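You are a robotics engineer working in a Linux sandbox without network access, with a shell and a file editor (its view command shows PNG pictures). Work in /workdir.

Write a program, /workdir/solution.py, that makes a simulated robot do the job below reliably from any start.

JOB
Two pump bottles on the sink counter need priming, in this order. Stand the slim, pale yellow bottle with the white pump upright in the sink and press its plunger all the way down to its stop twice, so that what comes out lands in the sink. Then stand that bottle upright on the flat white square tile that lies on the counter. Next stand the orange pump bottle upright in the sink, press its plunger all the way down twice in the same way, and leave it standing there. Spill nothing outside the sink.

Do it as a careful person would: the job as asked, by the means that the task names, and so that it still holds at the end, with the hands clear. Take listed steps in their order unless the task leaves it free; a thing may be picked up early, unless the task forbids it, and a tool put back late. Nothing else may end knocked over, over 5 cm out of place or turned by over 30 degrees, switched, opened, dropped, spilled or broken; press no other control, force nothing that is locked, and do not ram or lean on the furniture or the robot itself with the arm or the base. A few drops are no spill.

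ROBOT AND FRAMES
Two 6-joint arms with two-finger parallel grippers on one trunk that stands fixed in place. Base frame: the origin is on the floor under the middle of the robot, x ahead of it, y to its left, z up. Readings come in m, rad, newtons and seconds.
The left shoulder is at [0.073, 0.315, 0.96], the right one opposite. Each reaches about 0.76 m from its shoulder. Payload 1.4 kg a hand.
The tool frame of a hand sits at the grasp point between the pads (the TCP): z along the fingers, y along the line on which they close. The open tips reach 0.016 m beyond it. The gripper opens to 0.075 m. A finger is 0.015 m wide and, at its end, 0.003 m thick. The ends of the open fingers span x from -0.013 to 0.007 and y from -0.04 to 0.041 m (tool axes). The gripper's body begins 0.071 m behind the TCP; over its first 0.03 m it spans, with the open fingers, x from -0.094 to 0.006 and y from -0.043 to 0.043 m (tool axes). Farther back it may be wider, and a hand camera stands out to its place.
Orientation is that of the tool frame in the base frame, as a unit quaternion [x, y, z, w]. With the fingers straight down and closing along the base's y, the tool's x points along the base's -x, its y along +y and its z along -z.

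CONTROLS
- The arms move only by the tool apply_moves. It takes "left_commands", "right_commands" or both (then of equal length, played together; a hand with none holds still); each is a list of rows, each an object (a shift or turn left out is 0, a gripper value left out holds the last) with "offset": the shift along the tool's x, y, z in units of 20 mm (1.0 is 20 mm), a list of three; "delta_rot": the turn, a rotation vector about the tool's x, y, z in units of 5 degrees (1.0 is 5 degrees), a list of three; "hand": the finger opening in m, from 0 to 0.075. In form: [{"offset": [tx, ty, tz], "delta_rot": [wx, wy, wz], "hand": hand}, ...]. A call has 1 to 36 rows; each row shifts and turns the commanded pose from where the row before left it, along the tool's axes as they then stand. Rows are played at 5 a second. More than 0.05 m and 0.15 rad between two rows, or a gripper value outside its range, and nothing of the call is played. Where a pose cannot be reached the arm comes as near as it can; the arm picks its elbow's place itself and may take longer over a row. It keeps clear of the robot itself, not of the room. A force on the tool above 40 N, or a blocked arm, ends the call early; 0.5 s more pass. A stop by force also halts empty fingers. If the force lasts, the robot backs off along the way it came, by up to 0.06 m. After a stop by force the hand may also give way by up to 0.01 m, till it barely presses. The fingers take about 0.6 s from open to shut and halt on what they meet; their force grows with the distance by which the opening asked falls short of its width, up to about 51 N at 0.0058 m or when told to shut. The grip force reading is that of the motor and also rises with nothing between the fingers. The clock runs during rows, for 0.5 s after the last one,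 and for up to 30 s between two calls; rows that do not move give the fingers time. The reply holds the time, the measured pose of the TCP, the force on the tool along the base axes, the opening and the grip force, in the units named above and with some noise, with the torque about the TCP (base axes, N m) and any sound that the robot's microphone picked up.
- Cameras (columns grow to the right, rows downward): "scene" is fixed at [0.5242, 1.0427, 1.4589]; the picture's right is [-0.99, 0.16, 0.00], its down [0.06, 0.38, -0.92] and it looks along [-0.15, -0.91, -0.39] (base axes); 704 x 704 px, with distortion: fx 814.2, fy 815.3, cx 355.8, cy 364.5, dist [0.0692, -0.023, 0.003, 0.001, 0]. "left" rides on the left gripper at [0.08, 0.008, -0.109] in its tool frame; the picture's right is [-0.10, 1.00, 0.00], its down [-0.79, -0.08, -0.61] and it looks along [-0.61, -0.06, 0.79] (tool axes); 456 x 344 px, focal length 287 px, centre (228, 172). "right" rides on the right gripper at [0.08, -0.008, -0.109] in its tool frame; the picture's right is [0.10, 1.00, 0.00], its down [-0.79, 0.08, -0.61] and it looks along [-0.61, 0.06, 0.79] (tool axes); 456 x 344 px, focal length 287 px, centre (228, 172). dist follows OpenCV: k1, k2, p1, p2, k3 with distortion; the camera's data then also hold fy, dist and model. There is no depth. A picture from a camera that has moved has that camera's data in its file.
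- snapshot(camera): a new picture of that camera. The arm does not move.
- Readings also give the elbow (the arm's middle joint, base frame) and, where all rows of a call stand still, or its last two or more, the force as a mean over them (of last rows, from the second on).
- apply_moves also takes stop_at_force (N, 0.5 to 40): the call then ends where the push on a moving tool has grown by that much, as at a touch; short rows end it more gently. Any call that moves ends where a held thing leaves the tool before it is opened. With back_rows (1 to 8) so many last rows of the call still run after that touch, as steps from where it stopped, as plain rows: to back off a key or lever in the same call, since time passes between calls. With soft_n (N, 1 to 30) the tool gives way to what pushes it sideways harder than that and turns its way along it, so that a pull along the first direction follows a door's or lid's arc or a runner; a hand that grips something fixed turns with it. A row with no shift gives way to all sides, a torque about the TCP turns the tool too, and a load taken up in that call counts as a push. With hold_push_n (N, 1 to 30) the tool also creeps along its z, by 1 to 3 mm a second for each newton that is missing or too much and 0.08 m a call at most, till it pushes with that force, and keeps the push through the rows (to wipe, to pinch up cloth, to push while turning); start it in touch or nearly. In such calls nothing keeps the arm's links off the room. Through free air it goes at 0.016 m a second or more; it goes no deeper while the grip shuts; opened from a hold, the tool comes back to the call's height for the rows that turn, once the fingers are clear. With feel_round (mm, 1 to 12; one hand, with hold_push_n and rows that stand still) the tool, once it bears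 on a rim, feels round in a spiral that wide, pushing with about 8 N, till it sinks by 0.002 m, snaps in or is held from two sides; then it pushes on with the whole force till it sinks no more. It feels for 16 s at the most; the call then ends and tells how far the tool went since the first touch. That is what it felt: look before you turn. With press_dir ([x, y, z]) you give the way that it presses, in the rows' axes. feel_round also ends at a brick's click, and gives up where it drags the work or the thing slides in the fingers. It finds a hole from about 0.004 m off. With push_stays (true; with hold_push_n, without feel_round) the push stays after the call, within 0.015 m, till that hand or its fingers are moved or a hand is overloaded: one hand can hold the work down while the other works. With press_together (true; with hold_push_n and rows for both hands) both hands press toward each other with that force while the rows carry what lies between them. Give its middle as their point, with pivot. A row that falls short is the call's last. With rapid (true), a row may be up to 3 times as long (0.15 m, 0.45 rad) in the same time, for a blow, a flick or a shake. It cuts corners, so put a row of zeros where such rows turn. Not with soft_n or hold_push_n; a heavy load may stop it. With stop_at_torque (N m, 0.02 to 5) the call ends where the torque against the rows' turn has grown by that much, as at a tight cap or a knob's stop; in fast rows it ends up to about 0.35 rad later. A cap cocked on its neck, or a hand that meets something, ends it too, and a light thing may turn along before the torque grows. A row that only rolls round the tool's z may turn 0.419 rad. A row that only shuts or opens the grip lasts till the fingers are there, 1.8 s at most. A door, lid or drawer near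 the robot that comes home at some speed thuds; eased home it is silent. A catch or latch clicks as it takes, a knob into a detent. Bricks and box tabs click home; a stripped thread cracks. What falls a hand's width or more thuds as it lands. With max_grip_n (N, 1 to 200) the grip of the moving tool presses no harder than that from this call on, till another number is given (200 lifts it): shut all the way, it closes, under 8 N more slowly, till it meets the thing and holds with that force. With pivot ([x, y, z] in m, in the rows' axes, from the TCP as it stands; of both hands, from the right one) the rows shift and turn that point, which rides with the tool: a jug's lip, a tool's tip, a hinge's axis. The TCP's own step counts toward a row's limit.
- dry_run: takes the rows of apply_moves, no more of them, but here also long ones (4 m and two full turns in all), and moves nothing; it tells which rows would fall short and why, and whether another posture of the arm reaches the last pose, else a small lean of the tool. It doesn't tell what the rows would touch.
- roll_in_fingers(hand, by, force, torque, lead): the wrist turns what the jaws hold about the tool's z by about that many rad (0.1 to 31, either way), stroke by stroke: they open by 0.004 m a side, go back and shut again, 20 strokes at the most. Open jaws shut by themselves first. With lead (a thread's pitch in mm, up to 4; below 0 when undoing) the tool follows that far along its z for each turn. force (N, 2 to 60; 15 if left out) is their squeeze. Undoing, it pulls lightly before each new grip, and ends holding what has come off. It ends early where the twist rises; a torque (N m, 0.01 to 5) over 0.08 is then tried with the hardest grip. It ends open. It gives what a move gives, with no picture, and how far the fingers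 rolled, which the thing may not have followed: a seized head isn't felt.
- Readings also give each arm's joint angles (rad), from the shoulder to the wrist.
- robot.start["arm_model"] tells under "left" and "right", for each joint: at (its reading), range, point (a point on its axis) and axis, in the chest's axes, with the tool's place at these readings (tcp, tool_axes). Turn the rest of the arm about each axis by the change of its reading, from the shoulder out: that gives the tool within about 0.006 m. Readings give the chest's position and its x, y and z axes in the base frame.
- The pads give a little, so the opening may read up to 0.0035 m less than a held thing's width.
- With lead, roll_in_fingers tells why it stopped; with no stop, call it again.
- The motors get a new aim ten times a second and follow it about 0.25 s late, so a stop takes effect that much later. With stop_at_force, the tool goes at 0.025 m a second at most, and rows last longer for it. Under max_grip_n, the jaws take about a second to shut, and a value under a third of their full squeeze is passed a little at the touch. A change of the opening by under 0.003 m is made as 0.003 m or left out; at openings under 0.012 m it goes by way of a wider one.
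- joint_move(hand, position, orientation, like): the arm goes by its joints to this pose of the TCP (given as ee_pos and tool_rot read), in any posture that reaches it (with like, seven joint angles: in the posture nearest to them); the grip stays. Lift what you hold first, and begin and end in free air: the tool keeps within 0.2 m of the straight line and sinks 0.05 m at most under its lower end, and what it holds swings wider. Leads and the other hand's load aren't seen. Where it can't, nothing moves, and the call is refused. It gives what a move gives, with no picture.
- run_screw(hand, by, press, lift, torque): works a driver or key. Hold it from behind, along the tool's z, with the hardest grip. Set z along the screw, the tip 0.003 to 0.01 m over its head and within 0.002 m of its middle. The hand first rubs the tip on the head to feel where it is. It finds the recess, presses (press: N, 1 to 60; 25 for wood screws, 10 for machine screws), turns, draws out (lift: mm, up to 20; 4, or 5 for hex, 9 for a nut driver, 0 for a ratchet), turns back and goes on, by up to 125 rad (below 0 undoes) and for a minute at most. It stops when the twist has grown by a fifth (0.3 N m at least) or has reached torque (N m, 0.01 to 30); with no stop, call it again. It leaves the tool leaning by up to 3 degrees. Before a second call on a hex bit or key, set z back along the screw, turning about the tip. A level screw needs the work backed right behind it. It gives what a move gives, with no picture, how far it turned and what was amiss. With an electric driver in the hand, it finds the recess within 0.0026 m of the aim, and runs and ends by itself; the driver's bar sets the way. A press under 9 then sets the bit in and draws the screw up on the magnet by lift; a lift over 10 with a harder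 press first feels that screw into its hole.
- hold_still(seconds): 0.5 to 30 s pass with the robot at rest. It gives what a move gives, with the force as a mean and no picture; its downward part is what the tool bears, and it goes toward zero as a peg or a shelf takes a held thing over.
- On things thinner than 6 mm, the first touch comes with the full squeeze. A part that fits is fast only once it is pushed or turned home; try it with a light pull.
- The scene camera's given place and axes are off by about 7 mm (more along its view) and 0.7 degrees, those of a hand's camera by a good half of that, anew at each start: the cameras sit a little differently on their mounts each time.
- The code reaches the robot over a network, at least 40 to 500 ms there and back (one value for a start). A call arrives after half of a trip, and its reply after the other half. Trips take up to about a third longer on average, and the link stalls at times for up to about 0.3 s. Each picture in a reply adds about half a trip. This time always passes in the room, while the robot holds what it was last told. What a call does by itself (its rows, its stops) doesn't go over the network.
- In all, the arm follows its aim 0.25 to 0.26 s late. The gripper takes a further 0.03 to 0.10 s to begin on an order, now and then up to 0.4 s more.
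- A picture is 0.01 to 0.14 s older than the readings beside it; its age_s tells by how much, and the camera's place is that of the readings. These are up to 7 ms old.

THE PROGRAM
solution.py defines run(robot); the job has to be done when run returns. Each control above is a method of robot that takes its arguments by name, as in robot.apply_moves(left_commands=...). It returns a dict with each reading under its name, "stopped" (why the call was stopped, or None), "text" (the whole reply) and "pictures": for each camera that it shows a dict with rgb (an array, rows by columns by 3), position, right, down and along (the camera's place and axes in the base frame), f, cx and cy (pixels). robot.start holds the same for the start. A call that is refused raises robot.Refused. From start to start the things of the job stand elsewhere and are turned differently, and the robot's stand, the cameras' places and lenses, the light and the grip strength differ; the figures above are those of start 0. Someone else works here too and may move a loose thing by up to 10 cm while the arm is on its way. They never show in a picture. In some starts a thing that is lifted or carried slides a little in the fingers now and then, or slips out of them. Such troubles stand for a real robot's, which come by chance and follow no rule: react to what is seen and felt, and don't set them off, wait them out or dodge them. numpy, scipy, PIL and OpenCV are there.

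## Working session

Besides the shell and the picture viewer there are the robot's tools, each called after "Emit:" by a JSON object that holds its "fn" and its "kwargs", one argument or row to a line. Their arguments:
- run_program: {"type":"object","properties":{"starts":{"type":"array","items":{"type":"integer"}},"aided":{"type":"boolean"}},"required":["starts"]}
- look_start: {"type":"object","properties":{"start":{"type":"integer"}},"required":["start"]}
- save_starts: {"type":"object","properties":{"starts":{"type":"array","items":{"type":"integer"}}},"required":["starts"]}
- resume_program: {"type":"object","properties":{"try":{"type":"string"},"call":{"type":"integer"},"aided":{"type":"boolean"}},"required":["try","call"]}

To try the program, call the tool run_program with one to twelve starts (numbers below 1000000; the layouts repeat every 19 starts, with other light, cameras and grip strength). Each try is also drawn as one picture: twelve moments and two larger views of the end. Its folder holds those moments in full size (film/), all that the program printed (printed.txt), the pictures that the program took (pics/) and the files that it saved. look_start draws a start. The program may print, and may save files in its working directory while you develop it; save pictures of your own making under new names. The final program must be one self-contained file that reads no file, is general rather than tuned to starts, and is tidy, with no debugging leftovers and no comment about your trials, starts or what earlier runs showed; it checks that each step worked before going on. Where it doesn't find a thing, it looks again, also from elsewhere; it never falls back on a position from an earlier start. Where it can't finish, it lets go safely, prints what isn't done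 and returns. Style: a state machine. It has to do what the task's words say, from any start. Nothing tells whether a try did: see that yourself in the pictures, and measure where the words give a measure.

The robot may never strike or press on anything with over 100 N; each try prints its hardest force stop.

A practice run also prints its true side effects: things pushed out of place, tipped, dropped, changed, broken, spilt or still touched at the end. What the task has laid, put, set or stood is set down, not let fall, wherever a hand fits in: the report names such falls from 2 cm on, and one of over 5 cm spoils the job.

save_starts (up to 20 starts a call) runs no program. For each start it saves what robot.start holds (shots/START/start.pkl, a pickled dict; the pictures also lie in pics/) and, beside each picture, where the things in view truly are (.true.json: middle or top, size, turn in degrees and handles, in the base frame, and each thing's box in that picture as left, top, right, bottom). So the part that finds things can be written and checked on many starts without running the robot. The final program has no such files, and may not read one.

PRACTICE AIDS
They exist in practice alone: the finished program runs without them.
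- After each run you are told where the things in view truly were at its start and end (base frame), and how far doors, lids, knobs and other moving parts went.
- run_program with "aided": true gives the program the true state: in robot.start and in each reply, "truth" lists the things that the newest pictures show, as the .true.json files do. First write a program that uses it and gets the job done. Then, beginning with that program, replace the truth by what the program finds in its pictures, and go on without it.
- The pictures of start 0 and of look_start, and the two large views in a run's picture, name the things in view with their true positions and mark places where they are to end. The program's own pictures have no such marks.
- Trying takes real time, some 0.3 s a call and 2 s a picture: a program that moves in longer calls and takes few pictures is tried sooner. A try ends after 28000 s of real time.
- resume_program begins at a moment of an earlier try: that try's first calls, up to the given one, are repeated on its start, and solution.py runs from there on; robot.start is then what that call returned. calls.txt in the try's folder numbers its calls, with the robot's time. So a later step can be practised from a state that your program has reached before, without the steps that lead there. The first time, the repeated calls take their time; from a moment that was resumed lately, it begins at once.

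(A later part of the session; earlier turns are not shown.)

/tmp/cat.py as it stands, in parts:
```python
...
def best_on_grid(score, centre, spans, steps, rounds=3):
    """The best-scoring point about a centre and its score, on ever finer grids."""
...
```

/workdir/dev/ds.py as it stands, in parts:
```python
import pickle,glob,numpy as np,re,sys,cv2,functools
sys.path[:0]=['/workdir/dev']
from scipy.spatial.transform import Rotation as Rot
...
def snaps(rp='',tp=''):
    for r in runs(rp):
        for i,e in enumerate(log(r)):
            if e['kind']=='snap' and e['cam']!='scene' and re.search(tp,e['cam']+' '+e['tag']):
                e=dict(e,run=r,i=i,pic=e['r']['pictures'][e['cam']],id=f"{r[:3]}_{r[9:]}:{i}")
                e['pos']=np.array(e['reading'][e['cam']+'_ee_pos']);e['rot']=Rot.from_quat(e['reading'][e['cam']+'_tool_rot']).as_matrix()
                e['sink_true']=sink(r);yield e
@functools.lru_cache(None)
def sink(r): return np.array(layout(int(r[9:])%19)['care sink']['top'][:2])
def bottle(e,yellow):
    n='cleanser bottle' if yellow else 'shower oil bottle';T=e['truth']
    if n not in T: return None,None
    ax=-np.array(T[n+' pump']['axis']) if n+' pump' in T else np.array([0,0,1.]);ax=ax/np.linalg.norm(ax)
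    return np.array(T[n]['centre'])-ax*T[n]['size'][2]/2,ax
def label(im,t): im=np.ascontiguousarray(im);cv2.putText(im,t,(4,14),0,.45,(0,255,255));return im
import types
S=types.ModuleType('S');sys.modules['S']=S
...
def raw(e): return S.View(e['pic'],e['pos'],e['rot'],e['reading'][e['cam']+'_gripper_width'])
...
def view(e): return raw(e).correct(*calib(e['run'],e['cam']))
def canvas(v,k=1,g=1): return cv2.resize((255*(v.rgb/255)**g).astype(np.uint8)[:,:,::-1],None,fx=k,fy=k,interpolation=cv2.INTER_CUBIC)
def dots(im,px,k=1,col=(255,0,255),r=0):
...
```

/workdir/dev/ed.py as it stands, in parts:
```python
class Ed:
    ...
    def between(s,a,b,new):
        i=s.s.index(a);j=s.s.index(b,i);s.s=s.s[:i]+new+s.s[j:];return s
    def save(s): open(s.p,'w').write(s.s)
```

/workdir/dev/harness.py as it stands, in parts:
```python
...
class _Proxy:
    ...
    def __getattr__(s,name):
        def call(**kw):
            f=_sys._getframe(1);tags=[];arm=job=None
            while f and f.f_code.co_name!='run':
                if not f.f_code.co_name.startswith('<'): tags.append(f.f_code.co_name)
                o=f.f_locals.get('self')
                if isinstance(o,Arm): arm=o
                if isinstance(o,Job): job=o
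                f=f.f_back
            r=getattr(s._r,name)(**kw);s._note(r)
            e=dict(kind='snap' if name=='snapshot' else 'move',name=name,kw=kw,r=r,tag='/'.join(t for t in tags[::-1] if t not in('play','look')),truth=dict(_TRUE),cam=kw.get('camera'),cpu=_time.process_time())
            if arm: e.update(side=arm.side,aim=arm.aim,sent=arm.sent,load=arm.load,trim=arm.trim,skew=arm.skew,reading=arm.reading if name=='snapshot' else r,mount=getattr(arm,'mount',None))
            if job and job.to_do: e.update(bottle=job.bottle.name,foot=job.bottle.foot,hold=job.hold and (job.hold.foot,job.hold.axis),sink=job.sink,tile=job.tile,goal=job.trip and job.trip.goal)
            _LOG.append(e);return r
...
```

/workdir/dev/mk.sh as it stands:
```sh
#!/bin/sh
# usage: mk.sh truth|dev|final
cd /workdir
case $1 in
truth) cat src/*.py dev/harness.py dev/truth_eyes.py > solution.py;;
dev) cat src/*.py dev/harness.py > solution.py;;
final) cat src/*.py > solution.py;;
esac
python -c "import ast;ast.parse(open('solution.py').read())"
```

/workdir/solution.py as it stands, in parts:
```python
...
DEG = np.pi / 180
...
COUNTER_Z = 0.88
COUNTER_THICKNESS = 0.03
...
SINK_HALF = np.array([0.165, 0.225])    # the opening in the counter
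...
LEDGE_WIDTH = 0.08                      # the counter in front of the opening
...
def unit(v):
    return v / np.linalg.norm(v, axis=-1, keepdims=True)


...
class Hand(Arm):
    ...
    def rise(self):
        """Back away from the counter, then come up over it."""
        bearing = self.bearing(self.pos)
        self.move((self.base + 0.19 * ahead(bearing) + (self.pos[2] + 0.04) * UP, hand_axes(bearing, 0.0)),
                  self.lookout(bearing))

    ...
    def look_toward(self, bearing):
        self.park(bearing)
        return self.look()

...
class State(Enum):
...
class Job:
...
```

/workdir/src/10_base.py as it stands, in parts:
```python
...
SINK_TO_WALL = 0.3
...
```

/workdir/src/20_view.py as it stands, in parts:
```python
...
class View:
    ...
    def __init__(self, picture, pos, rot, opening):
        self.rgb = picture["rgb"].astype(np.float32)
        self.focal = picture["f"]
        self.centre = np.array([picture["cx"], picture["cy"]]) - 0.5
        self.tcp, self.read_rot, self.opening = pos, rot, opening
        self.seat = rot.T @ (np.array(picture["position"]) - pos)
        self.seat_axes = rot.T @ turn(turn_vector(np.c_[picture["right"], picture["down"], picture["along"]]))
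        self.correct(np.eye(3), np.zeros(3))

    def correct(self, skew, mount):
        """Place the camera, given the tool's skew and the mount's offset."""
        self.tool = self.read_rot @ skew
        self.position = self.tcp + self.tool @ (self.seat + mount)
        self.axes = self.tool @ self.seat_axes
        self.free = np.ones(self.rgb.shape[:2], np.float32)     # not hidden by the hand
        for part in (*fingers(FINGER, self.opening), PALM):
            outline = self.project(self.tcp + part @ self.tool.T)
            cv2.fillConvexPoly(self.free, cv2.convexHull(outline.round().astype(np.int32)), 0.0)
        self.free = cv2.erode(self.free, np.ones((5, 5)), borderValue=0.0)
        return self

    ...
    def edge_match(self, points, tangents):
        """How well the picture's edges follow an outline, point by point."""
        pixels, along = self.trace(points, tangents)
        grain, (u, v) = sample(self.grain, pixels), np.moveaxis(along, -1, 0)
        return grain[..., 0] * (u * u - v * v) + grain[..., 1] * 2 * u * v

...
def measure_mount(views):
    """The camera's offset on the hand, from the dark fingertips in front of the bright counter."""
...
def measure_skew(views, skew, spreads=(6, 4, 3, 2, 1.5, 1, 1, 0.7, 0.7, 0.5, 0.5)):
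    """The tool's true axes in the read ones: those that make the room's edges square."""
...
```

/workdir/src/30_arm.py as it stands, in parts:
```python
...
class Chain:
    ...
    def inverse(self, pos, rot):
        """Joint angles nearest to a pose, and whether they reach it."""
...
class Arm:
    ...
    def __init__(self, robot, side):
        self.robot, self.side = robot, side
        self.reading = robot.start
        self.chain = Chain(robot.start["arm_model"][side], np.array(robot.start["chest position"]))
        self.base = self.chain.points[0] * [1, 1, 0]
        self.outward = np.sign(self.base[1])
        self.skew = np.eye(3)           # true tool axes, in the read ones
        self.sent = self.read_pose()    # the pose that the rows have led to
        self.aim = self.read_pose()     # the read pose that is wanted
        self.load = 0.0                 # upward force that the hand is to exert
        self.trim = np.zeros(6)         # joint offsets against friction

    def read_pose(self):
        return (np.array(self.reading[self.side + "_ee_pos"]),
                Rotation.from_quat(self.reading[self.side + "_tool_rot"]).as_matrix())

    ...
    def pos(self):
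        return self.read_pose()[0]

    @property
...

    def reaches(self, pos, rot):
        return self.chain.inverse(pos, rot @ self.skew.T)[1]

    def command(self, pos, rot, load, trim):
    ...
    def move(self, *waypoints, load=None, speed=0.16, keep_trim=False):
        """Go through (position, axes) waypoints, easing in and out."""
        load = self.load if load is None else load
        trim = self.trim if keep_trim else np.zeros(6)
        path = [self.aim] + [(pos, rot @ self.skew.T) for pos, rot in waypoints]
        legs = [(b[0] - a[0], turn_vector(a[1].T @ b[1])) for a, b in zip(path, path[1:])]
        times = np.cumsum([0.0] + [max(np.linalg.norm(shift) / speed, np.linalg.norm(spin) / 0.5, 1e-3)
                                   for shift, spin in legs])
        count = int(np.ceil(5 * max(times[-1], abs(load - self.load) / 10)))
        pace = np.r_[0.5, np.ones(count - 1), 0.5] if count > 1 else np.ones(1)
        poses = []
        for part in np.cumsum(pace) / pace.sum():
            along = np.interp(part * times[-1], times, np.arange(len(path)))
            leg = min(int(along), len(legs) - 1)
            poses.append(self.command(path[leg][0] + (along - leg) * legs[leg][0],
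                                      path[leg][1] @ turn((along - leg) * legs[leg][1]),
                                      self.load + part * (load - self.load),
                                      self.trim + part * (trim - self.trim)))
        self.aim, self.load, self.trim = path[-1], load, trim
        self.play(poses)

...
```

View /workdir/v/a.png

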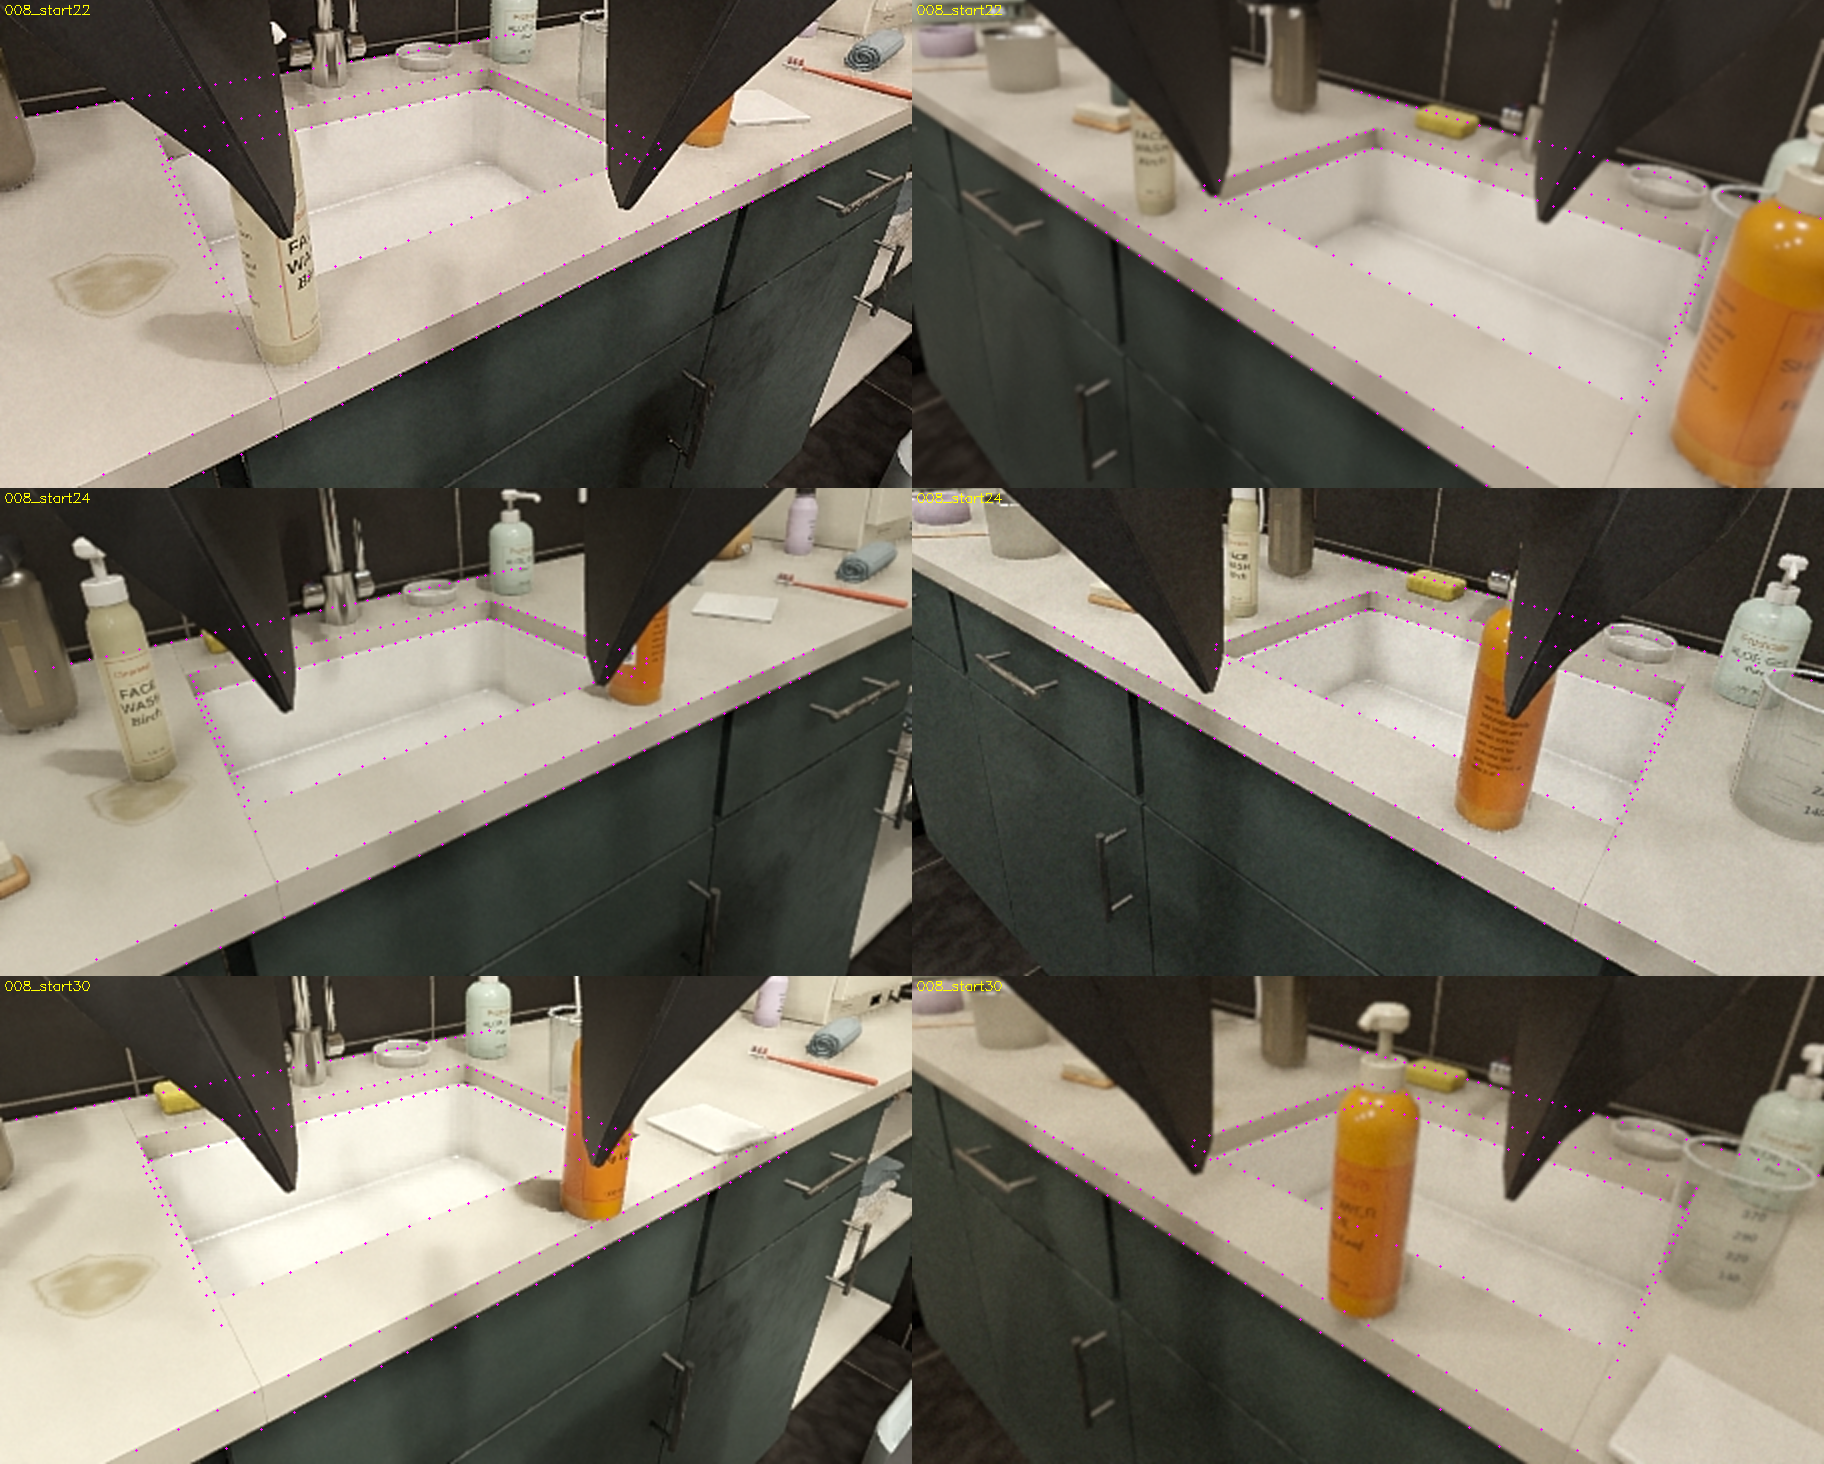

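```bash
cd /workdir && cat > src/24_counter.py <<'E'
# ------------------------------------------------------------ sink and tile

def straight_edges(*paths, step=0.012):
    """Points and tangents along paths of corners."""
    points, tangents = [], []
    for path in map(np.array, paths):
        for start, end in zip(path, path[1:]):
            count = int(np.linalg.norm(end - start) / step)
            points += [start + (end - start) * (index + 0.5) / count for index in range(count)]
            tangents += [unit(end - start)] * count
    return np.array(points), np.array(tangents)


def outline_match(views, points, tangents):
    """A score for places of an outline."""
    return lambda places: np.mean([view.edge_match(points + places[:, None], tangents) for view in views], axis=(0, 2))


def find_counter(views):
    """A point of the counter's top, as far ahead as the sink's middle, or None."""
    front = -SINK_HALF[0] - LEDGE_WIDTH
    edges = straight_edges(*[[(x, -0.4, z), (x, 0.4, z)]
                             for x, z in ((front, 0.0), (front, -COUNTER_THICKNESS), (SINK_TO_WALL, 0.0))])
    guess = np.array([0.7, views[0].position[1], COUNTER_Z])
    point, score = best_on_grid(outline_match(views, *edges), guess, [0.15, 0.0, 0.024], [0.003] * 3, rounds=2)
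    return point if score > 0.25 else None


def find_sink(views, x):
    """The middle of the sink, from its rim, or None."""
    deep, wide = SINK_HALF
    rim = straight_edges(*[[(-deep, wide, z), (deep, wide, z), (deep, -wide, z), (-deep, -wide, z)]
                           for z in (0.0, -COUNTER_THICKNESS)], [(-deep, -wide, 0.0), (-deep, wide, 0.0)])
    match = outline_match(views, *rim)
    sink, score = best_on_grid(lambda places: np.mean([match(places + [0.0, y, 0.0]) for y in (-0.004, 0, 0.004)], 0),
                               np.array([x, 0.0, COUNTER_Z]), [0.006, 0.35, 0.0], [0.003] * 3, rounds=1)
    return sink[:2] if score > 0.08 else None


E
python - <<'E'
import sys;sys.path.insert(0,'/workdir/dev');from ed import Ed
Ed('src/20_view.py').sub("self.tcp, self.read_rot, self.opening = pos, rot, opening","self.read_pos, self.read_rot, self.opening = pos, rot, opening"
).sub("self.correct(np.eye(3), np.zeros(3))","self.correct(np.eye(3), np.zeros(3), np.zeros(3))"
).sub('''    def correct(self, skew, mount):
        """Place the camera, given the tool's skew and the mount's offset."""
        self.tool = self.read_rot @ skew
''','''    def correct(self, skew, offset, mount):
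        """Place the camera, given the errors of the tool's readings and of the camera's mount."""
        self.tcp, self.tool = self.read_pos + offset, self.read_rot @ skew
''').save()
Ed('src/30_arm.py').sub('''        self.sent = self.read_pose()    #''','''        self.offset = np.zeros(3)       # true position, from the read one
        self.sent = self.read_pose()    #''').sub("        return self.read_pose()[0]\n","        return self.read_pose()[0] + self.offset\n"
).sub('''    def reaches(self, pos, rot):
        return self.chain.inverse(pos, rot @ self.skew.T)[1]
''','''    def as_read(self, pos, rot):
        return pos - self.offset, rot @ self.skew.T

    def reaches(self, pos, rot):
        return self.chain.inverse(*self.as_read(pos, rot))[1]
''').sub("[(pos, rot @ self.skew.T) for pos, rot in waypoints]","[self.as_read(*pose) for pose in waypoints]").save()
Ed('dev/ds.py').between("@functools.lru_cache(None)\ndef calib","def canvas",'''@functools.lru_cache(None)
def calib(r,side):
    vs=[raw(e) for e in snaps(r+'$',side+' (survey|calibrate)')][:4]
    m=S.measure_mount(vs);z=np.zeros(3)
    for v in vs: v.correct(np.eye(3),z,m)
    k=S.measure_skew(vs,np.eye(3));c=S.find_counter([v.correct(k,z,m) for v in vs])
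    return k,(.88-c[2])*S.UP,m
def view(e): return raw(e).correct(*((e['skew'],e['offset'],e['mount']) if e.get('mount') is not None and e['mount'].any() else calib(e['run'],e['cam'])))
''').save()
Ed('dev/harness.py').sub("mount=getattr(arm,'mount',None))","mount=getattr(arm,'mount',None),offset=arm.offset.copy())").save()
E
cat > dev/survey_only.py <<'E'
def survey(self):
    for hand in (self.left, self.right): hand.rise()
    for hand in (self.left, self.right):
        for angle in (35,12,-11,-34): hand.look_toward(hand.outward*angle*DEG)
    return State.DONE
Job.survey=survey
E
dev/mk.sh dev && cat dev/survey_only.py >> solution.py
```

```text
(no output)
```

Emit:
{"fn": "run_program", "kwargs": {
  "starts": [39,42,44,45,46,47,48,50,51,52,53,55],
  "aided": true
}}

```text
start 39: the program ran to its end; ended at 21 s after 18 calls; force stops 0; side effects: none; picture: runs/009_start39/film.png
truly, at the start (base frame, m): cleanser bottle middle [0.491, 0.2, 0.966], turned -15.0 degrees; cleanser bottle pump middle [0.491, 0.198, 1.079], slid to -0.0 (shut 0.0, open 0.013); white swatch tile middle [0.456, -0.373, 0.884], turned 102.0 degrees; shower oil bottle middle [0.42, -0.17, 0.969], turned -89.0 degrees; shower oil bottle pump middle [0.418, -0.17, 1.084], slid to -0.0 (shut 0.0, open 0.013); nail brush middle [0.494, 0.35, 0.893], turned -75.0 degrees; thermometer stand middle [0.574, 0.43, 0.925], turned -90.0 degrees; measuring beaker middle [0.594, -0.39, 0.935], turned -90.0 degrees; soap drawer middle [0.558, 0.435, 0.747], slid to 0.0 (shut 0.0, open 0.366); bath thermometer key middle [0.562, 0.43, 1.027], slid to -0.0 (shut 0.0, open 0.003); bath thermometer middle [0.574, 0.43, 0.98], turned -90.0 degrees; dental drawer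 middle [0.558, -0.56, 0.747], slid to 0.0 (shut 0.0, open 0.366); toothbrush middle [0.48, -0.68, 0.889], turned 0.0 degrees
truly, at the end (base frame, m): cleanser bottle middle [0.491, 0.2, 0.966], turned -15.0 degrees; cleanser bottle pump middle [0.491, 0.198, 1.079], slid to -0.0 (shut 0.0, open 0.013); white swatch tile middle [0.456, -0.373, 0.884], turned 102.0 degrees; shower oil bottle middle [0.42, -0.17, 0.969], turned -89.0 degrees; shower oil bottle pump middle [0.418, -0.17, 1.084], slid to -0.0 (shut 0.0, open 0.013); nail brush middle [0.494, 0.35, 0.893], turned -75.0 degrees; bath thermometer key middle [0.562, 0.43, 1.027], slid to -0.0 (shut 0.0, open 0.003); bath thermometer middle [0.574, 0.43, 0.98], turned -90.0 degrees
truly, parts that move: cleanser bottle pump slides from 0 (shut) to 13 (open) mm: -0 at the start, -0 to -0 on the way, -0 at the end; shower oil bottle pump slides from 0 (shut) to 13 (open) mm: -0 at the start, -0 to -0 on the way, -0 at the end; soap drawer slides from 0 (shut) to 366 (open) mm: 0 at the start, 0 to 0 on the way, 0 at the end; bath thermometer key slides from 0 (shut) to 3 (open) mm: -0 at the start, -0 to -0 on the way, -0 at the end; dental drawer slides from 0 (shut) to 366 (open) mm: 0 at the start, 0 to 0 on the way, 0 at the end

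start 42: the program ran to its end; ended at 26 s after 18 calls; force stops 0; side effects: none; picture: runs/009_start42/film.png
truly, at the start (base frame, m): cleanser bottle middle [0.428, 0.225, 0.966], turned -141.0 degrees; cleanser bottle pump middle [0.427, 0.226, 1.079], slid to -0.0 (shut 0.0, open 0.013); white swatch tile middle [0.45, -0.443, 0.884], turned 162.0 degrees; shower oil bottle middle [0.427, -0.269, 0.969], turned -139.0 degrees; shower oil bottle pump middle [0.426, -0.267, 1.084], slid to -0.0 (shut 0.0, open 0.013); nail brush middle [0.51, 0.434, 0.893], turned -75.0 degrees; dental drawer middle [0.558, -0.51, 0.747], slid to 0.0 (shut 0.0, open 0.366); measuring beaker middle [0.61, -0.306, 0.935], turned -90.0 degrees; soap drawer middle [0.558, 0.485, 0.747], slid to 0.0 (shut 0.0, open 0.366); thermometer stand middle [0.59, 0.514, 0.925], turned -90.0 degrees; bath thermometer middle [0.59, 0.514, 0.98], turned -90.0 degrees; white electric toothbrush key middle [0.636, -0.54, 0.98], slid to -0.0 (shut 0.0, open 0.002); white electric toothbrush middle [0.65, -0.54, 0.994], turned -90.0 degrees
truly, at the end (base frame, m): cleanser bottle middle [0.428, 0.225, 0.966], turned -141.0 degrees; cleanser bottle pump middle [0.427, 0.226, 1.079], slid to -0.0 (shut 0.0, open 0.013); white swatch tile middle [0.45, -0.443, 0.884], turned 162.0 degrees; shower oil bottle middle [0.427, -0.269, 0.969], turned -139.0 degrees; shower oil bottle pump middle [0.426, -0.267, 1.084], slid to -0.0 (shut 0.0, open 0.013); measuring beaker middle [0.61, -0.306, 0.935], turned -90.0 degrees; nail brush middle [0.51, 0.434, 0.893], turned -75.0 degrees
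truly, parts that move: cleanser bottle pump slides from 0 (shut) to 13 (open) mm: -0 at the start, -0 to -0 on the way, -0 at the end; shower oil bottle pump slides from 0 (shut) to 13 (open) mm: -0 at the start, -0 to -0 on the way, -0 at the end; dental drawer slides from 0 (shut) to 366 (open) mm: 0 at the start, 0 to 0 on the way, 0 at the end; soap drawer slides from 0 (shut) to 366 (open) mm: 0 at the start, 0 to 0 on the way, 0 at the end; white electric toothbrush key slides from 0 (shut) to 2 (open) mm: -0 at the start, -0 to -0 on the way, -0 at the end; bath thermometer key slides from 0 (shut) to 3 (open) mm: -0 at the start, -0 to -0 on the way, -0 at the end

start 44: the program ran to its end; ended at 24 s after 18 calls; force stops 0; side effects: none; picture: runs/009_start44/film.png
truly, at the start (base frame, m): cleanser bottle middle [0.506, 0.357, 0.966], turned 18.0 degrees; care sink top [0.645, -0.01, 0.724], turned -90.0 degrees; cleanser bottle pump middle [0.507, 0.355, 1.079], slid to -0.0 (shut 0.0, open 0.013); white swatch tile middle [0.456, -0.313, 0.884], turned -163.0 degrees; shower oil bottle middle [0.452, -0.132, 0.969], turned 128.0 degrees; shower oil bottle pump middle [0.454, -0.131, 1.084], slid to -0.0 (shut 0.0, open 0.013); nail brush middle [0.51, 0.448, 0.893], turned -75.0 degrees; thermometer stand middle [0.59, 0.528, 0.925], turned -90.0 degrees; soap drawer middle [0.558, 0.485, 0.747], slid to 0.0 (shut 0.0, open 0.366); wax pot middle [0.52, 0.72, 0.925], turned -90.0 degrees; bath thermometer middle [0.59, 0.528, 0.98], turned -90.0 degrees; measuring beaker middle [0.61, -0.292, 0.935], turned -90.0 degrees; dental drawer middle [0.558, -0.51, 0.747], slid to 0.0 (shut 0.0, open 0.366); wax warmer heat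 dial middle [0.648, 0.676, 0.916], turned to 0.0 degrees (shut 0.0, open 180.0); mask spatula middle [0.489, 0.88, 0.882], turned -20.0 degrees; white electric toothbrush middle [0.65, -0.54, 0.994], turned -90.0 degrees
truly, at the end (base frame, m): cleanser bottle middle [0.506, 0.357, 0.966], turned 18.0 degrees; care sink top [0.645, -0.01, 0.724], turned -90.0 degrees; cleanser bottle pump middle [0.507, 0.355, 1.079], slid to -0.0 (shut 0.0, open 0.013); white swatch tile middle [0.456, -0.313, 0.884], turned -163.0 degrees; shower oil bottle middle [0.452, -0.132, 0.969], turned 128.0 degrees; shower oil bottle pump middle [0.454, -0.131, 1.084], slid to -0.0 (shut 0.0, open 0.013); nail brush middle [0.51, 0.448, 0.893], turned -75.0 degrees; measuring beaker middle [0.61, -0.292, 0.935], turned -90.0 degrees
truly, parts that move: cleanser bottle pump slides from 0 (shut) to 13 (open) mm: -0 at the start, -0 to -0 on the way, -0 at the end; shower oil bottle pump slides from 0 (shut) to 13 (open) mm: -0 at the start, -0 to -0 on the way, -0 at the end; soap drawer slides from 0 (shut) to 366 (open) mm: 0 at the start, 0 to 0 on the way, 0 at the end; dental drawer slides from 0 (shut) to 366 (open) mm: 0 at the start, 0 to 0 on the way, 0 at the end; wax warmer heat dial turns from 0 (shut) to 180 (open) degrees: 0 at the start, 0 to 0 on the way, 0 at the end; bath thermometer key slides from 0 (shut) to 3 (open) mm: -0 at the start, -0 to -0 on the way, -0 at the end

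start 45: the program ran to its end; ended at 21 s after 18 calls; force stops 0; side effects: none; picture: runs/009_start45/film.png
truly, at the start (base frame, m): cleanser bottle middle [0.55, 0.295, 0.966], turned 4.0 degrees; cleanser bottle pump middle [0.55, 0.293, 1.079], slid to -0.0 (shut 0.0, open 0.013); white swatch tile middle [0.489, -0.459, 0.884], turned -8.0 degrees; shower oil bottle middle [0.443, -0.277, 0.969], turned 67.0 degrees; shower oil bottle pump middle [0.445, -0.278, 1.084], slid to -0.0 (shut 0.0, open 0.013); soap drawer middle [0.558, 0.435, 0.747], slid to 0.0 (shut 0.0, open 0.366); measuring beaker middle [0.61, -0.33, 0.935], turned -90.0 degrees; thermometer stand middle [0.59, 0.49, 0.925], turned -90.0 degrees; dental drawer middle [0.558, -0.56, 0.747], slid to 0.0 (shut 0.0, open 0.366); toothbrush middle [0.48, -0.68, 0.889], turned 0.0 degrees; bath thermometer middle [0.59, 0.49, 0.98], turned -90.0 degrees; white electric toothbrush middle [0.65, -0.59, 0.994], turned -90.0 degrees
truly, at the end (base frame, m): cleanser bottle middle [0.55, 0.295, 0.966], turned 4.0 degrees; cleanser bottle pump middle [0.55, 0.293, 1.079], slid to -0.0 (shut 0.0, open 0.013); white swatch tile middle [0.489, -0.459, 0.884], turned -8.0 degrees; shower oil bottle middle [0.443, -0.277, 0.969], turned 67.0 degrees; shower oil bottle pump middle [0.445, -0.278, 1.084], slid to -0.0 (shut 0.0, open 0.013); nail brush middle [0.51, 0.41, 0.893], turned -75.0 degrees; measuring beaker middle [0.61, -0.33, 0.935], turned -90.0 degrees
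truly, parts that move: cleanser bottle pump slides from 0 (shut) to 13 (open) mm: -0 at the start, -0 to -0 on the way, -0 at the end; shower oil bottle pump slides from 0 (shut) to 13 (open) mm: -0 at the start, -0 to -0 on the way, -0 at the end; soap drawer slides from 0 (shut) to 366 (open) mm: 0 at the start, 0 to 0 on the way, 0 at the end; dental drawer slides from 0 (shut) to 366 (open) mm: 0 at the start, 0 to 0 on the way, 0 at the end; bath thermometer key slides from 0 (shut) to 3 (open) mm: -0 at the start, -0 to -0 on the way, -0 at the end

start 46: the program ran to its end; ended at 22 s after 18 calls; force stops 0; side effects: none; picture: runs/009_start46/film.png
truly, at the start (base frame, m): cleanser bottle middle [0.451, 0.228, 0.966], turned -152.0 degrees; care sink top [0.645, -0.01, 0.724], turned -90.0 degrees; cleanser bottle pump middle [0.45, 0.23, 1.079], slid to -0.0 (shut 0.0, open 0.013); white swatch tile middle [0.452, -0.391, 0.884], turned -32.0 degrees; shower oil bottle middle [0.453, -0.152, 0.969], turned -34.0 degrees; shower oil bottle pump middle [0.452, -0.154, 1.084], slid to -0.0 (shut 0.0, open 0.013); nail brush middle [0.51, 0.439, 0.893], turned -75.0 degrees; measuring beaker middle [0.61, -0.301, 0.935], turned -90.0 degrees; soap drawer middle [0.558, 0.485, 0.747], slid to 0.0 (shut 0.0, open 0.366); dental drawer middle [0.558, -0.51, 0.747], slid to 0.0 (shut 0.0, open 0.366); thermometer stand middle [0.59, 0.519, 0.925], turned -90.0 degrees; toothbrush middle [0.48, -0.63, 0.889], turned 0.0 degrees; bath thermometer key middle [0.578, 0.519, 1.027], slid to -0.0 (shut 0.0, open 0.003); bath thermometer middle [0.59, 0.519, 0.98], turned -90.0 degrees; white electric toothbrush middle [0.65, -0.54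, 0.994], turned -90.0 degrees
truly, at the end (base frame, m): cleanser bottle middle [0.451, 0.228, 0.966], turned -152.0 degrees; care sink top [0.645, -0.01, 0.724], turned -90.0 degrees; cleanser bottle pump middle [0.45, 0.23, 1.079], slid to -0.0 (shut 0.0, open 0.013); white swatch tile middle [0.452, -0.391, 0.884], turned -32.0 degrees; shower oil bottle middle [0.453, -0.152, 0.969], turned -34.0 degrees; shower oil bottle pump middle [0.452, -0.154, 1.084], slid to -0.0 (shut 0.0, open 0.013); measuring beaker middle [0.61, -0.301, 0.935], turned -90.0 degrees; nail brush middle [0.51, 0.439, 0.893], turned -75.0 degrees
truly, parts that move: cleanser bottle pump slides from 0 (shut) to 13 (open) mm: -0 at the start, -0 to -0 on the way, -0 at the end; shower oil bottle pump slides from 0 (shut) to 13 (open) mm: -0 at the start, -0 to -0 on the way, -0 at the end; soap drawer slides from 0 (shut) to 366 (open) mm: 0 at the start, 0 to 0 on the way, 0 at the end; dental drawer slides from 0 (shut) to 366 (open) mm: 0 at the start, 0 to 0 on the way, 0 at the end; bath thermometer key slides from 0 (shut) to 3 (open) mm: -0 at the start, -0 to -0 on the way, -0 at the end

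start 47: the program ran to its end; ended at 22 s after 18 calls; force stops 0; side effects: none; picture: runs/009_start47/film.png
truly, at the start (base frame, m): cleanser bottle middle [0.549, 0.276, 0.966], turned 141.0 degrees; cleanser bottle pump middle [0.55, 0.277, 1.079], slid to -0.0 (shut 0.0, open 0.013); white swatch tile middle [0.51, -0.453, 0.884], turned -95.0 degrees; shower oil bottle middle [0.428, -0.161, 0.969], turned 46.0 degrees; shower oil bottle pump middle [0.429, -0.162, 1.084], slid to -0.0 (shut 0.0, open 0.013); nail brush middle [0.465, 0.4, 0.893], turned -75.0 degrees; measuring beaker middle [0.565, -0.34, 0.935], turned -90.0 degrees; thermometer stand middle [0.545, 0.48, 0.925], turned -90.0 degrees; bath thermometer middle [0.545, 0.48, 0.98], turned -90.0 degrees; soap drawer middle [0.558, 0.485, 0.747], slid to 0.0 (shut 0.0, open 0.366); dental drawer middle [0.558, -0.51, 0.747], slid to 0.0 (shut 0.0, open 0.366); toothbrush middle [0.48, -0.63, 0.889], turned 0.0 degrees; white electric toothbrush key middle [0.636, -0.54, 0.98], slid to -0.0 (shut 0.0, open 0.002); white electric toothbrush middle [0.65, -0.54, 0.994], turned -90.0 degrees
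truly, at the end (base frame, m): cleanser bottle middle [0.549, 0.276, 0.966], turned 141.0 degrees; cleanser bottle pump middle [0.55, 0.277, 1.079], slid to -0.0 (shut 0.0, open 0.013); white swatch tile middle [0.51, -0.453, 0.884], turned -95.0 degrees; shower oil bottle middle [0.428, -0.161, 0.969], turned 46.0 degrees; shower oil bottle pump middle [0.429, -0.162, 1.084], slid to -0.0 (shut 0.0, open 0.013); nail brush middle [0.465, 0.4, 0.893], turned -75.0 degrees; measuring beaker middle [0.565, -0.34, 0.935], turned -90.0 degrees; bath thermometer middle [0.545, 0.48, 0.98], turned -90.0 degrees
truly, parts that move: cleanser bottle pump slides from 0 (shut) to 13 (open) mm: -0 at the start, -0 to -0 on the way, -0 at the end; shower oil bottle pump slides from 0 (shut) to 13 (open) mm: -0 at the start, -0 to -0 on the way, -0 at the end; soap drawer slides from 0 (shut) to 366 (open) mm: 0 at the start, 0 to 0 on the way, 0 at the end; dental drawer slides from 0 (shut) to 366 (open) mm: 0 at the start, 0 to 0 on the way, 0 at the end; white electric toothbrush key slides from 0 (shut) to 2 (open) mm: -0 at the start, -0 to -0 on the way, -0 at the end; bath thermometer key slides from 0 (shut) to 3 (open) mm: -0 at the start, -0 to -0 on the way, -0 at the end

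start 48: the program ran to its end; ended at 24 s after 18 calls; force stops 0; side effects: none; picture: runs/009_start48/film.png
truly, at the start (base frame, m): cleanser bottle middle [0.49, 0.306, 0.966], turned 99.0 degrees; cleanser bottle pump middle [0.492, 0.306, 1.079], slid to -0.0 (shut 0.0, open 0.013); white swatch tile middle [0.489, -0.307, 0.884], turned 94.0 degrees; shower oil bottle middle [0.485, -0.181, 0.969], turned -135.0 degrees; shower oil bottle pump middle [0.484, -0.18, 1.084], slid to -0.0 (shut 0.0, open 0.013); measuring beaker middle [0.62, -0.34, 0.935], turned -90.0 degrees; dental drawer middle [0.608, -0.51, 0.747], slid to 0.0 (shut 0.0, open 0.366); toothbrush middle [0.53, -0.63, 0.889], turned 0.0 degrees; bath thermometer key middle [0.588, 0.48, 1.027], slid to -0.0 (shut 0.0, open 0.003); bath thermometer middle [0.6, 0.48, 0.98], turned -90.0 degrees; soap drawer middle [0.608, 0.485, 0.747], slid to 0.0 (shut 0.0, open 0.366); white electric toothbrush middle [0.7, -0.54, 0.994], turned -90.0 degrees
truly, at the end (base frame, m): cleanser bottle middle [0.49, 0.306, 0.966], turned 99.0 degrees; cleanser bottle pump middle [0.492, 0.306, 1.079], slid to -0.0 (shut 0.0, open 0.013); white swatch tile middle [0.489, -0.307, 0.884], turned 94.0 degrees; shower oil bottle middle [0.485, -0.181, 0.969], turned -135.0 degrees; shower oil bottle pump middle [0.484, -0.18, 1.084], slid to -0.0 (shut 0.0, open 0.013); nail brush middle [0.52, 0.4, 0.893], turned -75.0 degrees
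truly, parts that move: cleanser bottle pump slides from 0 (shut) to 13 (open) mm: -0 at the start, -0 to -0 on the way, -0 at the end; shower oil bottle pump slides from 0 (shut) to 13 (open) mm: -0 at the start, -0 to -0 on the way, -0 at the end; dental drawer slides from 0 (shut) to 366 (open) mm: 0 at the start, 0 to 0 on the way, 0 at the end; bath thermometer key slides from 0 (shut) to 3 (open) mm: -0 at the start, -0 to -0 on the way, -0 at the end; soap drawer slides from 0 (shut) to 366 (open) mm: 0 at the start, 0 to 0 on the way, 0 at the end

start 50: the program ran to its end; ended at 24 s after 18 calls; force stops 0; side effects: none; picture: runs/009_start50/film.png
truly, at the start (base frame, m): cleanser bottle middle [0.471, 0.457, 0.966], turned 23.0 degrees; cleanser bottle pump middle [0.472, 0.455, 1.079], slid to -0.0 (shut 0.0, open 0.013); white swatch tile middle [0.557, -0.348, 0.884], turned -174.0 degrees; shower oil bottle middle [0.55, -0.212, 0.969], turned -3.0 degrees; shower oil bottle pump middle [0.55, -0.214, 1.084], slid to -0.0 (shut 0.0, open 0.013); nail brush middle [0.56, 0.501, 0.893], turned -75.0 degrees; measuring beaker middle [0.66, -0.239, 0.935], turned -90.0 degrees; dental drawer middle [0.608, -0.46, 0.747], slid to 0.0 (shut 0.0, open 0.366); soap drawer middle [0.608, 0.535, 0.747], slid to 0.0 (shut 0.0, open 0.366); thermometer stand middle [0.64, 0.581, 0.925], turned -90.0 degrees; wax pot middle [0.57, 0.77, 0.925], turned -90.0 degrees; bath thermometer middle [0.64, 0.581, 0.98], turned -90.0 degrees; white electric toothbrush key middle [0.686, -0.49, 0.98], slid to -0.0 (shut 0.0, open 0.002); white electric toothbrush middle [0.7, -0.49, 0.994], turned -90.0 degrees; wax warmer heat dial middle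 [0.698, 0.726, 0.916], turned to 0.0 degrees (shut 0.0, open 180.0)
truly, at the end (base frame, m): cleanser bottle middle [0.471, 0.457, 0.966], turned 23.0 degrees; cleanser bottle pump middle [0.472, 0.455, 1.079], slid to -0.0 (shut 0.0, open 0.013); white swatch tile middle [0.557, -0.348, 0.884], turned -174.0 degrees; shower oil bottle middle [0.55, -0.212, 0.969], turned -3.0 degrees; shower oil bottle pump middle [0.55, -0.214, 1.084], slid to -0.0 (shut 0.0, open 0.013)
truly, parts that move: cleanser bottle pump slides from 0 (shut) to 13 (open) mm: -0 at the start, -0 to -0 on the way, -0 at the end; shower oil bottle pump slides from 0 (shut) to 13 (open) mm: -0 at the start, -0 to -0 on the way, -0 at the end; dental drawer slides from 0 (shut) to 366 (open) mm: 0 at the start, 0 to 0 on the way, 0 at the end; soap drawer slides from 0 (shut) to 366 (open) mm: 0 at the start, 0 to 0 on the way, 0 at the end; white electric toothbrush key slides from 0 (shut) to 2 (open) mm: -0 at the start, -0 to -0 on the way, -0 at the end; wax warmer heat dial turns from 0 (shut) to 180 (open) degrees: 0 at the start, 0 to 0 on the way, 0 at the end; bath thermometer key slides from 0 (shut) to 3 (open) mm: -0 at the start, -0 to -0 on the way, -0 at the end

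start 51: the program ran to its end; ended at 22 s after 18 calls; force stops 0; side effects: none; picture: runs/009_start51/film.png
truly, at the start (base frame, m): cleanser bottle middle [0.646, 0.312, 0.966], turned -145.0 degrees; care sink top [0.695, 0.04, 0.724], turned -90.0 degrees; cleanser bottle pump middle [0.645, 0.313, 1.079], slid to -0.0 (shut 0.0, open 0.013); white swatch tile middle [0.535, -0.408, 0.884], turned -10.0 degrees; shower oil bottle middle [0.466, -0.238, 0.969], turned -84.0 degrees; shower oil bottle pump middle [0.464, -0.238, 1.084], slid to -0.0 (shut 0.0, open 0.013); nail brush middle [0.542, 0.45, 0.893], turned -75.0 degrees; measuring beaker middle [0.642, -0.29, 0.935], turned -90.0 degrees; soap drawer middle [0.608, 0.535, 0.747], slid to 0.0 (shut 0.0, open 0.366); bath thermometer middle [0.622, 0.53, 0.98], turned -90.0 degrees; toothbrush middle [0.53, -0.58, 0.889], turned 0.0 degrees; dental drawer middle [0.608, -0.46, 0.747], slid to 0.0 (shut 0.0, open 0.366); sensor soap dispenser middle [0.786, 0.41, 0.977], turned -90.0 degrees; white electric toothbrush middle [0.7, -0.49, 0.994], turned -90.0 degrees
truly, at the end (base frame, m): cleanser bottle middle [0.646, 0.312, 0.966], turned -145.0 degrees; care sink top [0.695, 0.04, 0.724], turned -90.0 degrees; cleanser bottle pump middle [0.645, 0.313, 1.079], slid to -0.0 (shut 0.0, open 0.013); white swatch tile middle [0.535, -0.408, 0.884], turned -10.0 degrees; shower oil bottle middle [0.466, -0.238, 0.969], turned -84.0 degrees; shower oil bottle pump middle [0.464, -0.238, 1.084], slid to -0.0 (shut 0.0, open 0.013)
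truly, parts that move: cleanser bottle pump slides from 0 (shut) to 13 (open) mm: -0 at the start, -0 to -0 on the way, -0 at the end; shower oil bottle pump slides from 0 (shut) to 13 (open) mm: -0 at the start, -0 to -0 on the way, -0 at the end; soap drawer slides from 0 (shut) to 366 (open) mm: 0 at the start, 0 to 0 on the way, 0 at the end; dental drawer slides from 0 (shut) to 366 (open) mm: 0 at the start, 0 to 0 on the way, 0 at the end; bath thermometer key slides from 0 (shut) to 3 (open) mm: -0 at the start, -0 to -0 on the way, -0 at the end

start 52: the program ran to its end; ended at 21 s after 18 calls; force stops 0; side effects: none; picture: runs/009_start52/film.png
truly, at the start (base frame, m): cleanser bottle middle [0.515, 0.312, 0.966], turned -180.0 degrees; cleanser bottle pump middle [0.515, 0.314, 1.079], slid to -0.0 (shut 0.0, open 0.013); white swatch tile middle [0.497, -0.322, 0.884], turned 67.0 degrees; shower oil bottle middle [0.486, -0.083, 0.969], turned -67.0 degrees; shower oil bottle pump middle [0.484, -0.084, 1.084], slid to -0.0 (shut 0.0, open 0.013); toothbrush middle [0.53, -0.48, 0.889], turned 0.0 degrees; dental drawer middle [0.608, -0.36, 0.747], slid to 0.0 (shut 0.0, open 0.366); measuring beaker middle [0.628, -0.19, 0.935], turned -90.0 degrees; white electric toothbrush middle [0.7, -0.39, 0.994], turned -90.0 degrees; nail brush middle [0.528, 0.55, 0.893], turned -75.0 degrees; rolled face cloth middle [0.558, -0.63, 0.899]; toothbrush charger middle [0.82, -0.39, 0.902], turned -90.0 degrees; aroma diffuser key middle [0.735, -0.574, 0.905], slid to -0.0 (shut 0.0, open 0.003); thermometer stand middle [0.608, 0.63, 0.925], turned -90.0 degrees
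truly, at the end (base frame, m): cleanser bottle middle [0.515, 0.312, 0.966], turned -180.0 degrees; cleanser bottle pump middle [0.515, 0.314, 1.079], slid to -0.0 (shut 0.0, open 0.013); white swatch tile middle [0.497, -0.322, 0.884], turned 67.0 degrees; shower oil bottle middle [0.486, -0.083, 0.969], turned -67.0 degrees; shower oil bottle pump middle [0.484, -0.084, 1.084], slid to -0.0 (shut 0.0, open 0.013); measuring beaker middle [0.628, -0.19, 0.935], turned -90.0 degrees
truly, parts that move: cleanser bottle pump slides from 0 (shut) to 13 (open) mm: -0 at the start, -0 to -0 on the way, -0 at the end; shower oil bottle pump slides from 0 (shut) to 13 (open) mm: -0 at the start, -0 to -0 on the way, -0 at the end; dental drawer slides from 0 (shut) to 366 (open) mm: 0 at the start, 0 to 0 on the way, 0 at the end; aroma diffuser key slides from 0 (shut) to 3 (open) mm: -0 at the start, -0 to -0 on the way, -0 at the end; bath thermometer key slides from 0 (shut) to 3 (open) mm: -0 at the start, -0 to -0 on the way, -0 at the end

start 53: the program ran to its end; ended at 22 s after 18 calls; force stops 0; side effects: none; picture: runs/009_start53/film.png
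truly, at the start (base frame, m): cleanser bottle middle [0.444, 0.497, 0.966], turned -114.0 degrees; care sink top [0.645, 0.04, 0.724], turned -90.0 degrees; cleanser bottle pump middle [0.442, 0.498, 1.079], slid to -0.0 (shut 0.0, open 0.013); white swatch tile middle [0.46, -0.288, 0.884], turned 168.0 degrees; shower oil bottle middle [0.443, -0.082, 0.969], turned -32.0 degrees; shower oil bottle pump middle [0.442, -0.084, 1.084], slid to -0.0 (shut 0.0, open 0.013); nail brush middle [0.51, 0.512, 0.893], turned -75.0 degrees; soap drawer middle [0.558, 0.535, 0.747], slid to 0.0 (shut 0.0, open 0.366); wax pot middle [0.52, 0.77, 0.925], turned -90.0 degrees; measuring beaker middle [0.61, -0.228, 0.935], turned -90.0 degrees; dental drawer middle [0.558, -0.46, 0.747], slid to 0.0 (shut 0.0, open 0.366); toothbrush middle [0.48, -0.58, 0.889], turned 0.0 degrees; bath thermometer key middle [0.578, 0.592, 1.027], slid to -0.0 (shut 0.0, open 0.003); bath thermometer middle [0.59, 0.592, 0.98], turned -90.0 degrees; white electric toothbrush middle [0.65, -0.49, 0.994], turned -90.0 degrees
truly, at the end (base frame, m): cleanser bottle middle [0.444, 0.497, 0.966], turned -114.0 degrees; care sink top [0.645, 0.04, 0.724], turned -90.0 degrees; cleanser bottle pump middle [0.442, 0.498, 1.079], slid to -0.0 (shut 0.0, open 0.013); white swatch tile middle [0.46, -0.288, 0.884], turned 168.0 degrees; shower oil bottle middle [0.443, -0.082, 0.969], turned -32.0 degrees; shower oil bottle pump middle [0.442, -0.084, 1.084], slid to -0.0 (shut 0.0, open 0.013); measuring beaker middle [0.61, -0.228, 0.935], turned -90.0 degrees
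truly, parts that move: cleanser bottle pump slides from 0 (shut) to 13 (open) mm: -0 at the start, -0 to -0 on the way, -0 at the end; shower oil bottle pump slides from 0 (shut) to 13 (open) mm: -0 at the start, -0 to -0 on the way, -0 at the end; soap drawer slides from 0 (shut) to 366 (open) mm: 0 at the start, 0 to 0 on the way, 0 at the end; dental drawer slides from 0 (shut) to 366 (open) mm: 0 at the start, 0 to 0 on the way, 0 at the end; bath thermometer key slides from 0 (shut) to 3 (open) mm: -0 at the start, -0 to -0 on the way, -0 at the end

start 55: the program ran to its end; ended at 23 s after 18 calls; force stops 0; side effects: none; picture: runs/009_start55/film.png
truly, at the start (base frame, m): cleanser bottle middle [0.447, 0.132, 0.966], turned 95.0 degrees; care sink top [0.645, -0.01, 0.724], turned -90.0 degrees; cleanser bottle pump middle [0.449, 0.132, 1.079], slid to -0.0 (shut 0.0, open 0.013); white swatch tile middle [0.54, -0.437, 0.884], turned 13.0 degrees; shower oil bottle middle [0.442, -0.176, 0.969], turned -108.0 degrees; shower oil bottle pump middle [0.44, -0.175, 1.084], slid to -0.0 (shut 0.0, open 0.013); nail brush middle [0.51, 0.428, 0.893], turned -75.0 degrees; measuring beaker middle [0.61, -0.312, 0.935], turned -90.0 degrees; soap drawer middle [0.558, 0.485, 0.747], slid to 0.0 (shut 0.0, open 0.366); dental drawer middle [0.558, -0.51, 0.747], slid to 0.0 (shut 0.0, open 0.366); toothbrush middle [0.48, -0.63, 0.889], turned 0.0 degrees; white electric toothbrush middle [0.65, -0.54, 0.994], turned -90.0 degrees
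truly, at the end (base frame, m): cleanser bottle middle [0.447, 0.132, 0.966], turned 95.0 degrees; care sink top [0.645, -0.01, 0.724], turned -90.0 degrees; cleanser bottle pump middle [0.449, 0.132, 1.079], slid to -0.0 (shut 0.0, open 0.013); white swatch tile middle [0.54, -0.437, 0.884], turned 13.0 degrees; shower oil bottle middle [0.442, -0.176, 0.969], turned -108.0 degrees; shower oil bottle pump middle [0.44, -0.175, 1.084], slid to -0.0 (shut 0.0, open 0.013); measuring beaker middle [0.61, -0.312, 0.935], turned -90.0 degrees
truly, parts that move: cleanser bottle pump slides from 0 (shut) to 13 (open) mm: -0 at the start, -0 to -0 on the way, -0 at the end; shower oil bottle pump slides from 0 (shut) to 13 (open) mm: -0 at the start, -0 to -0 on the way, -0 at the end; soap drawer slides from 0 (shut) to 366 (open) mm: 0 at the start, 0 to 0 on the way, 0 at the end; dental drawer slides from 0 (shut) to 366 (open) mm: 0 at the start, 0 to 0 on the way, 0 at the end; bath thermometer key slides from 0 (shut) to 3 (open) mm: -0 at the start, -0 to -0 on the way, -0 at the end
```

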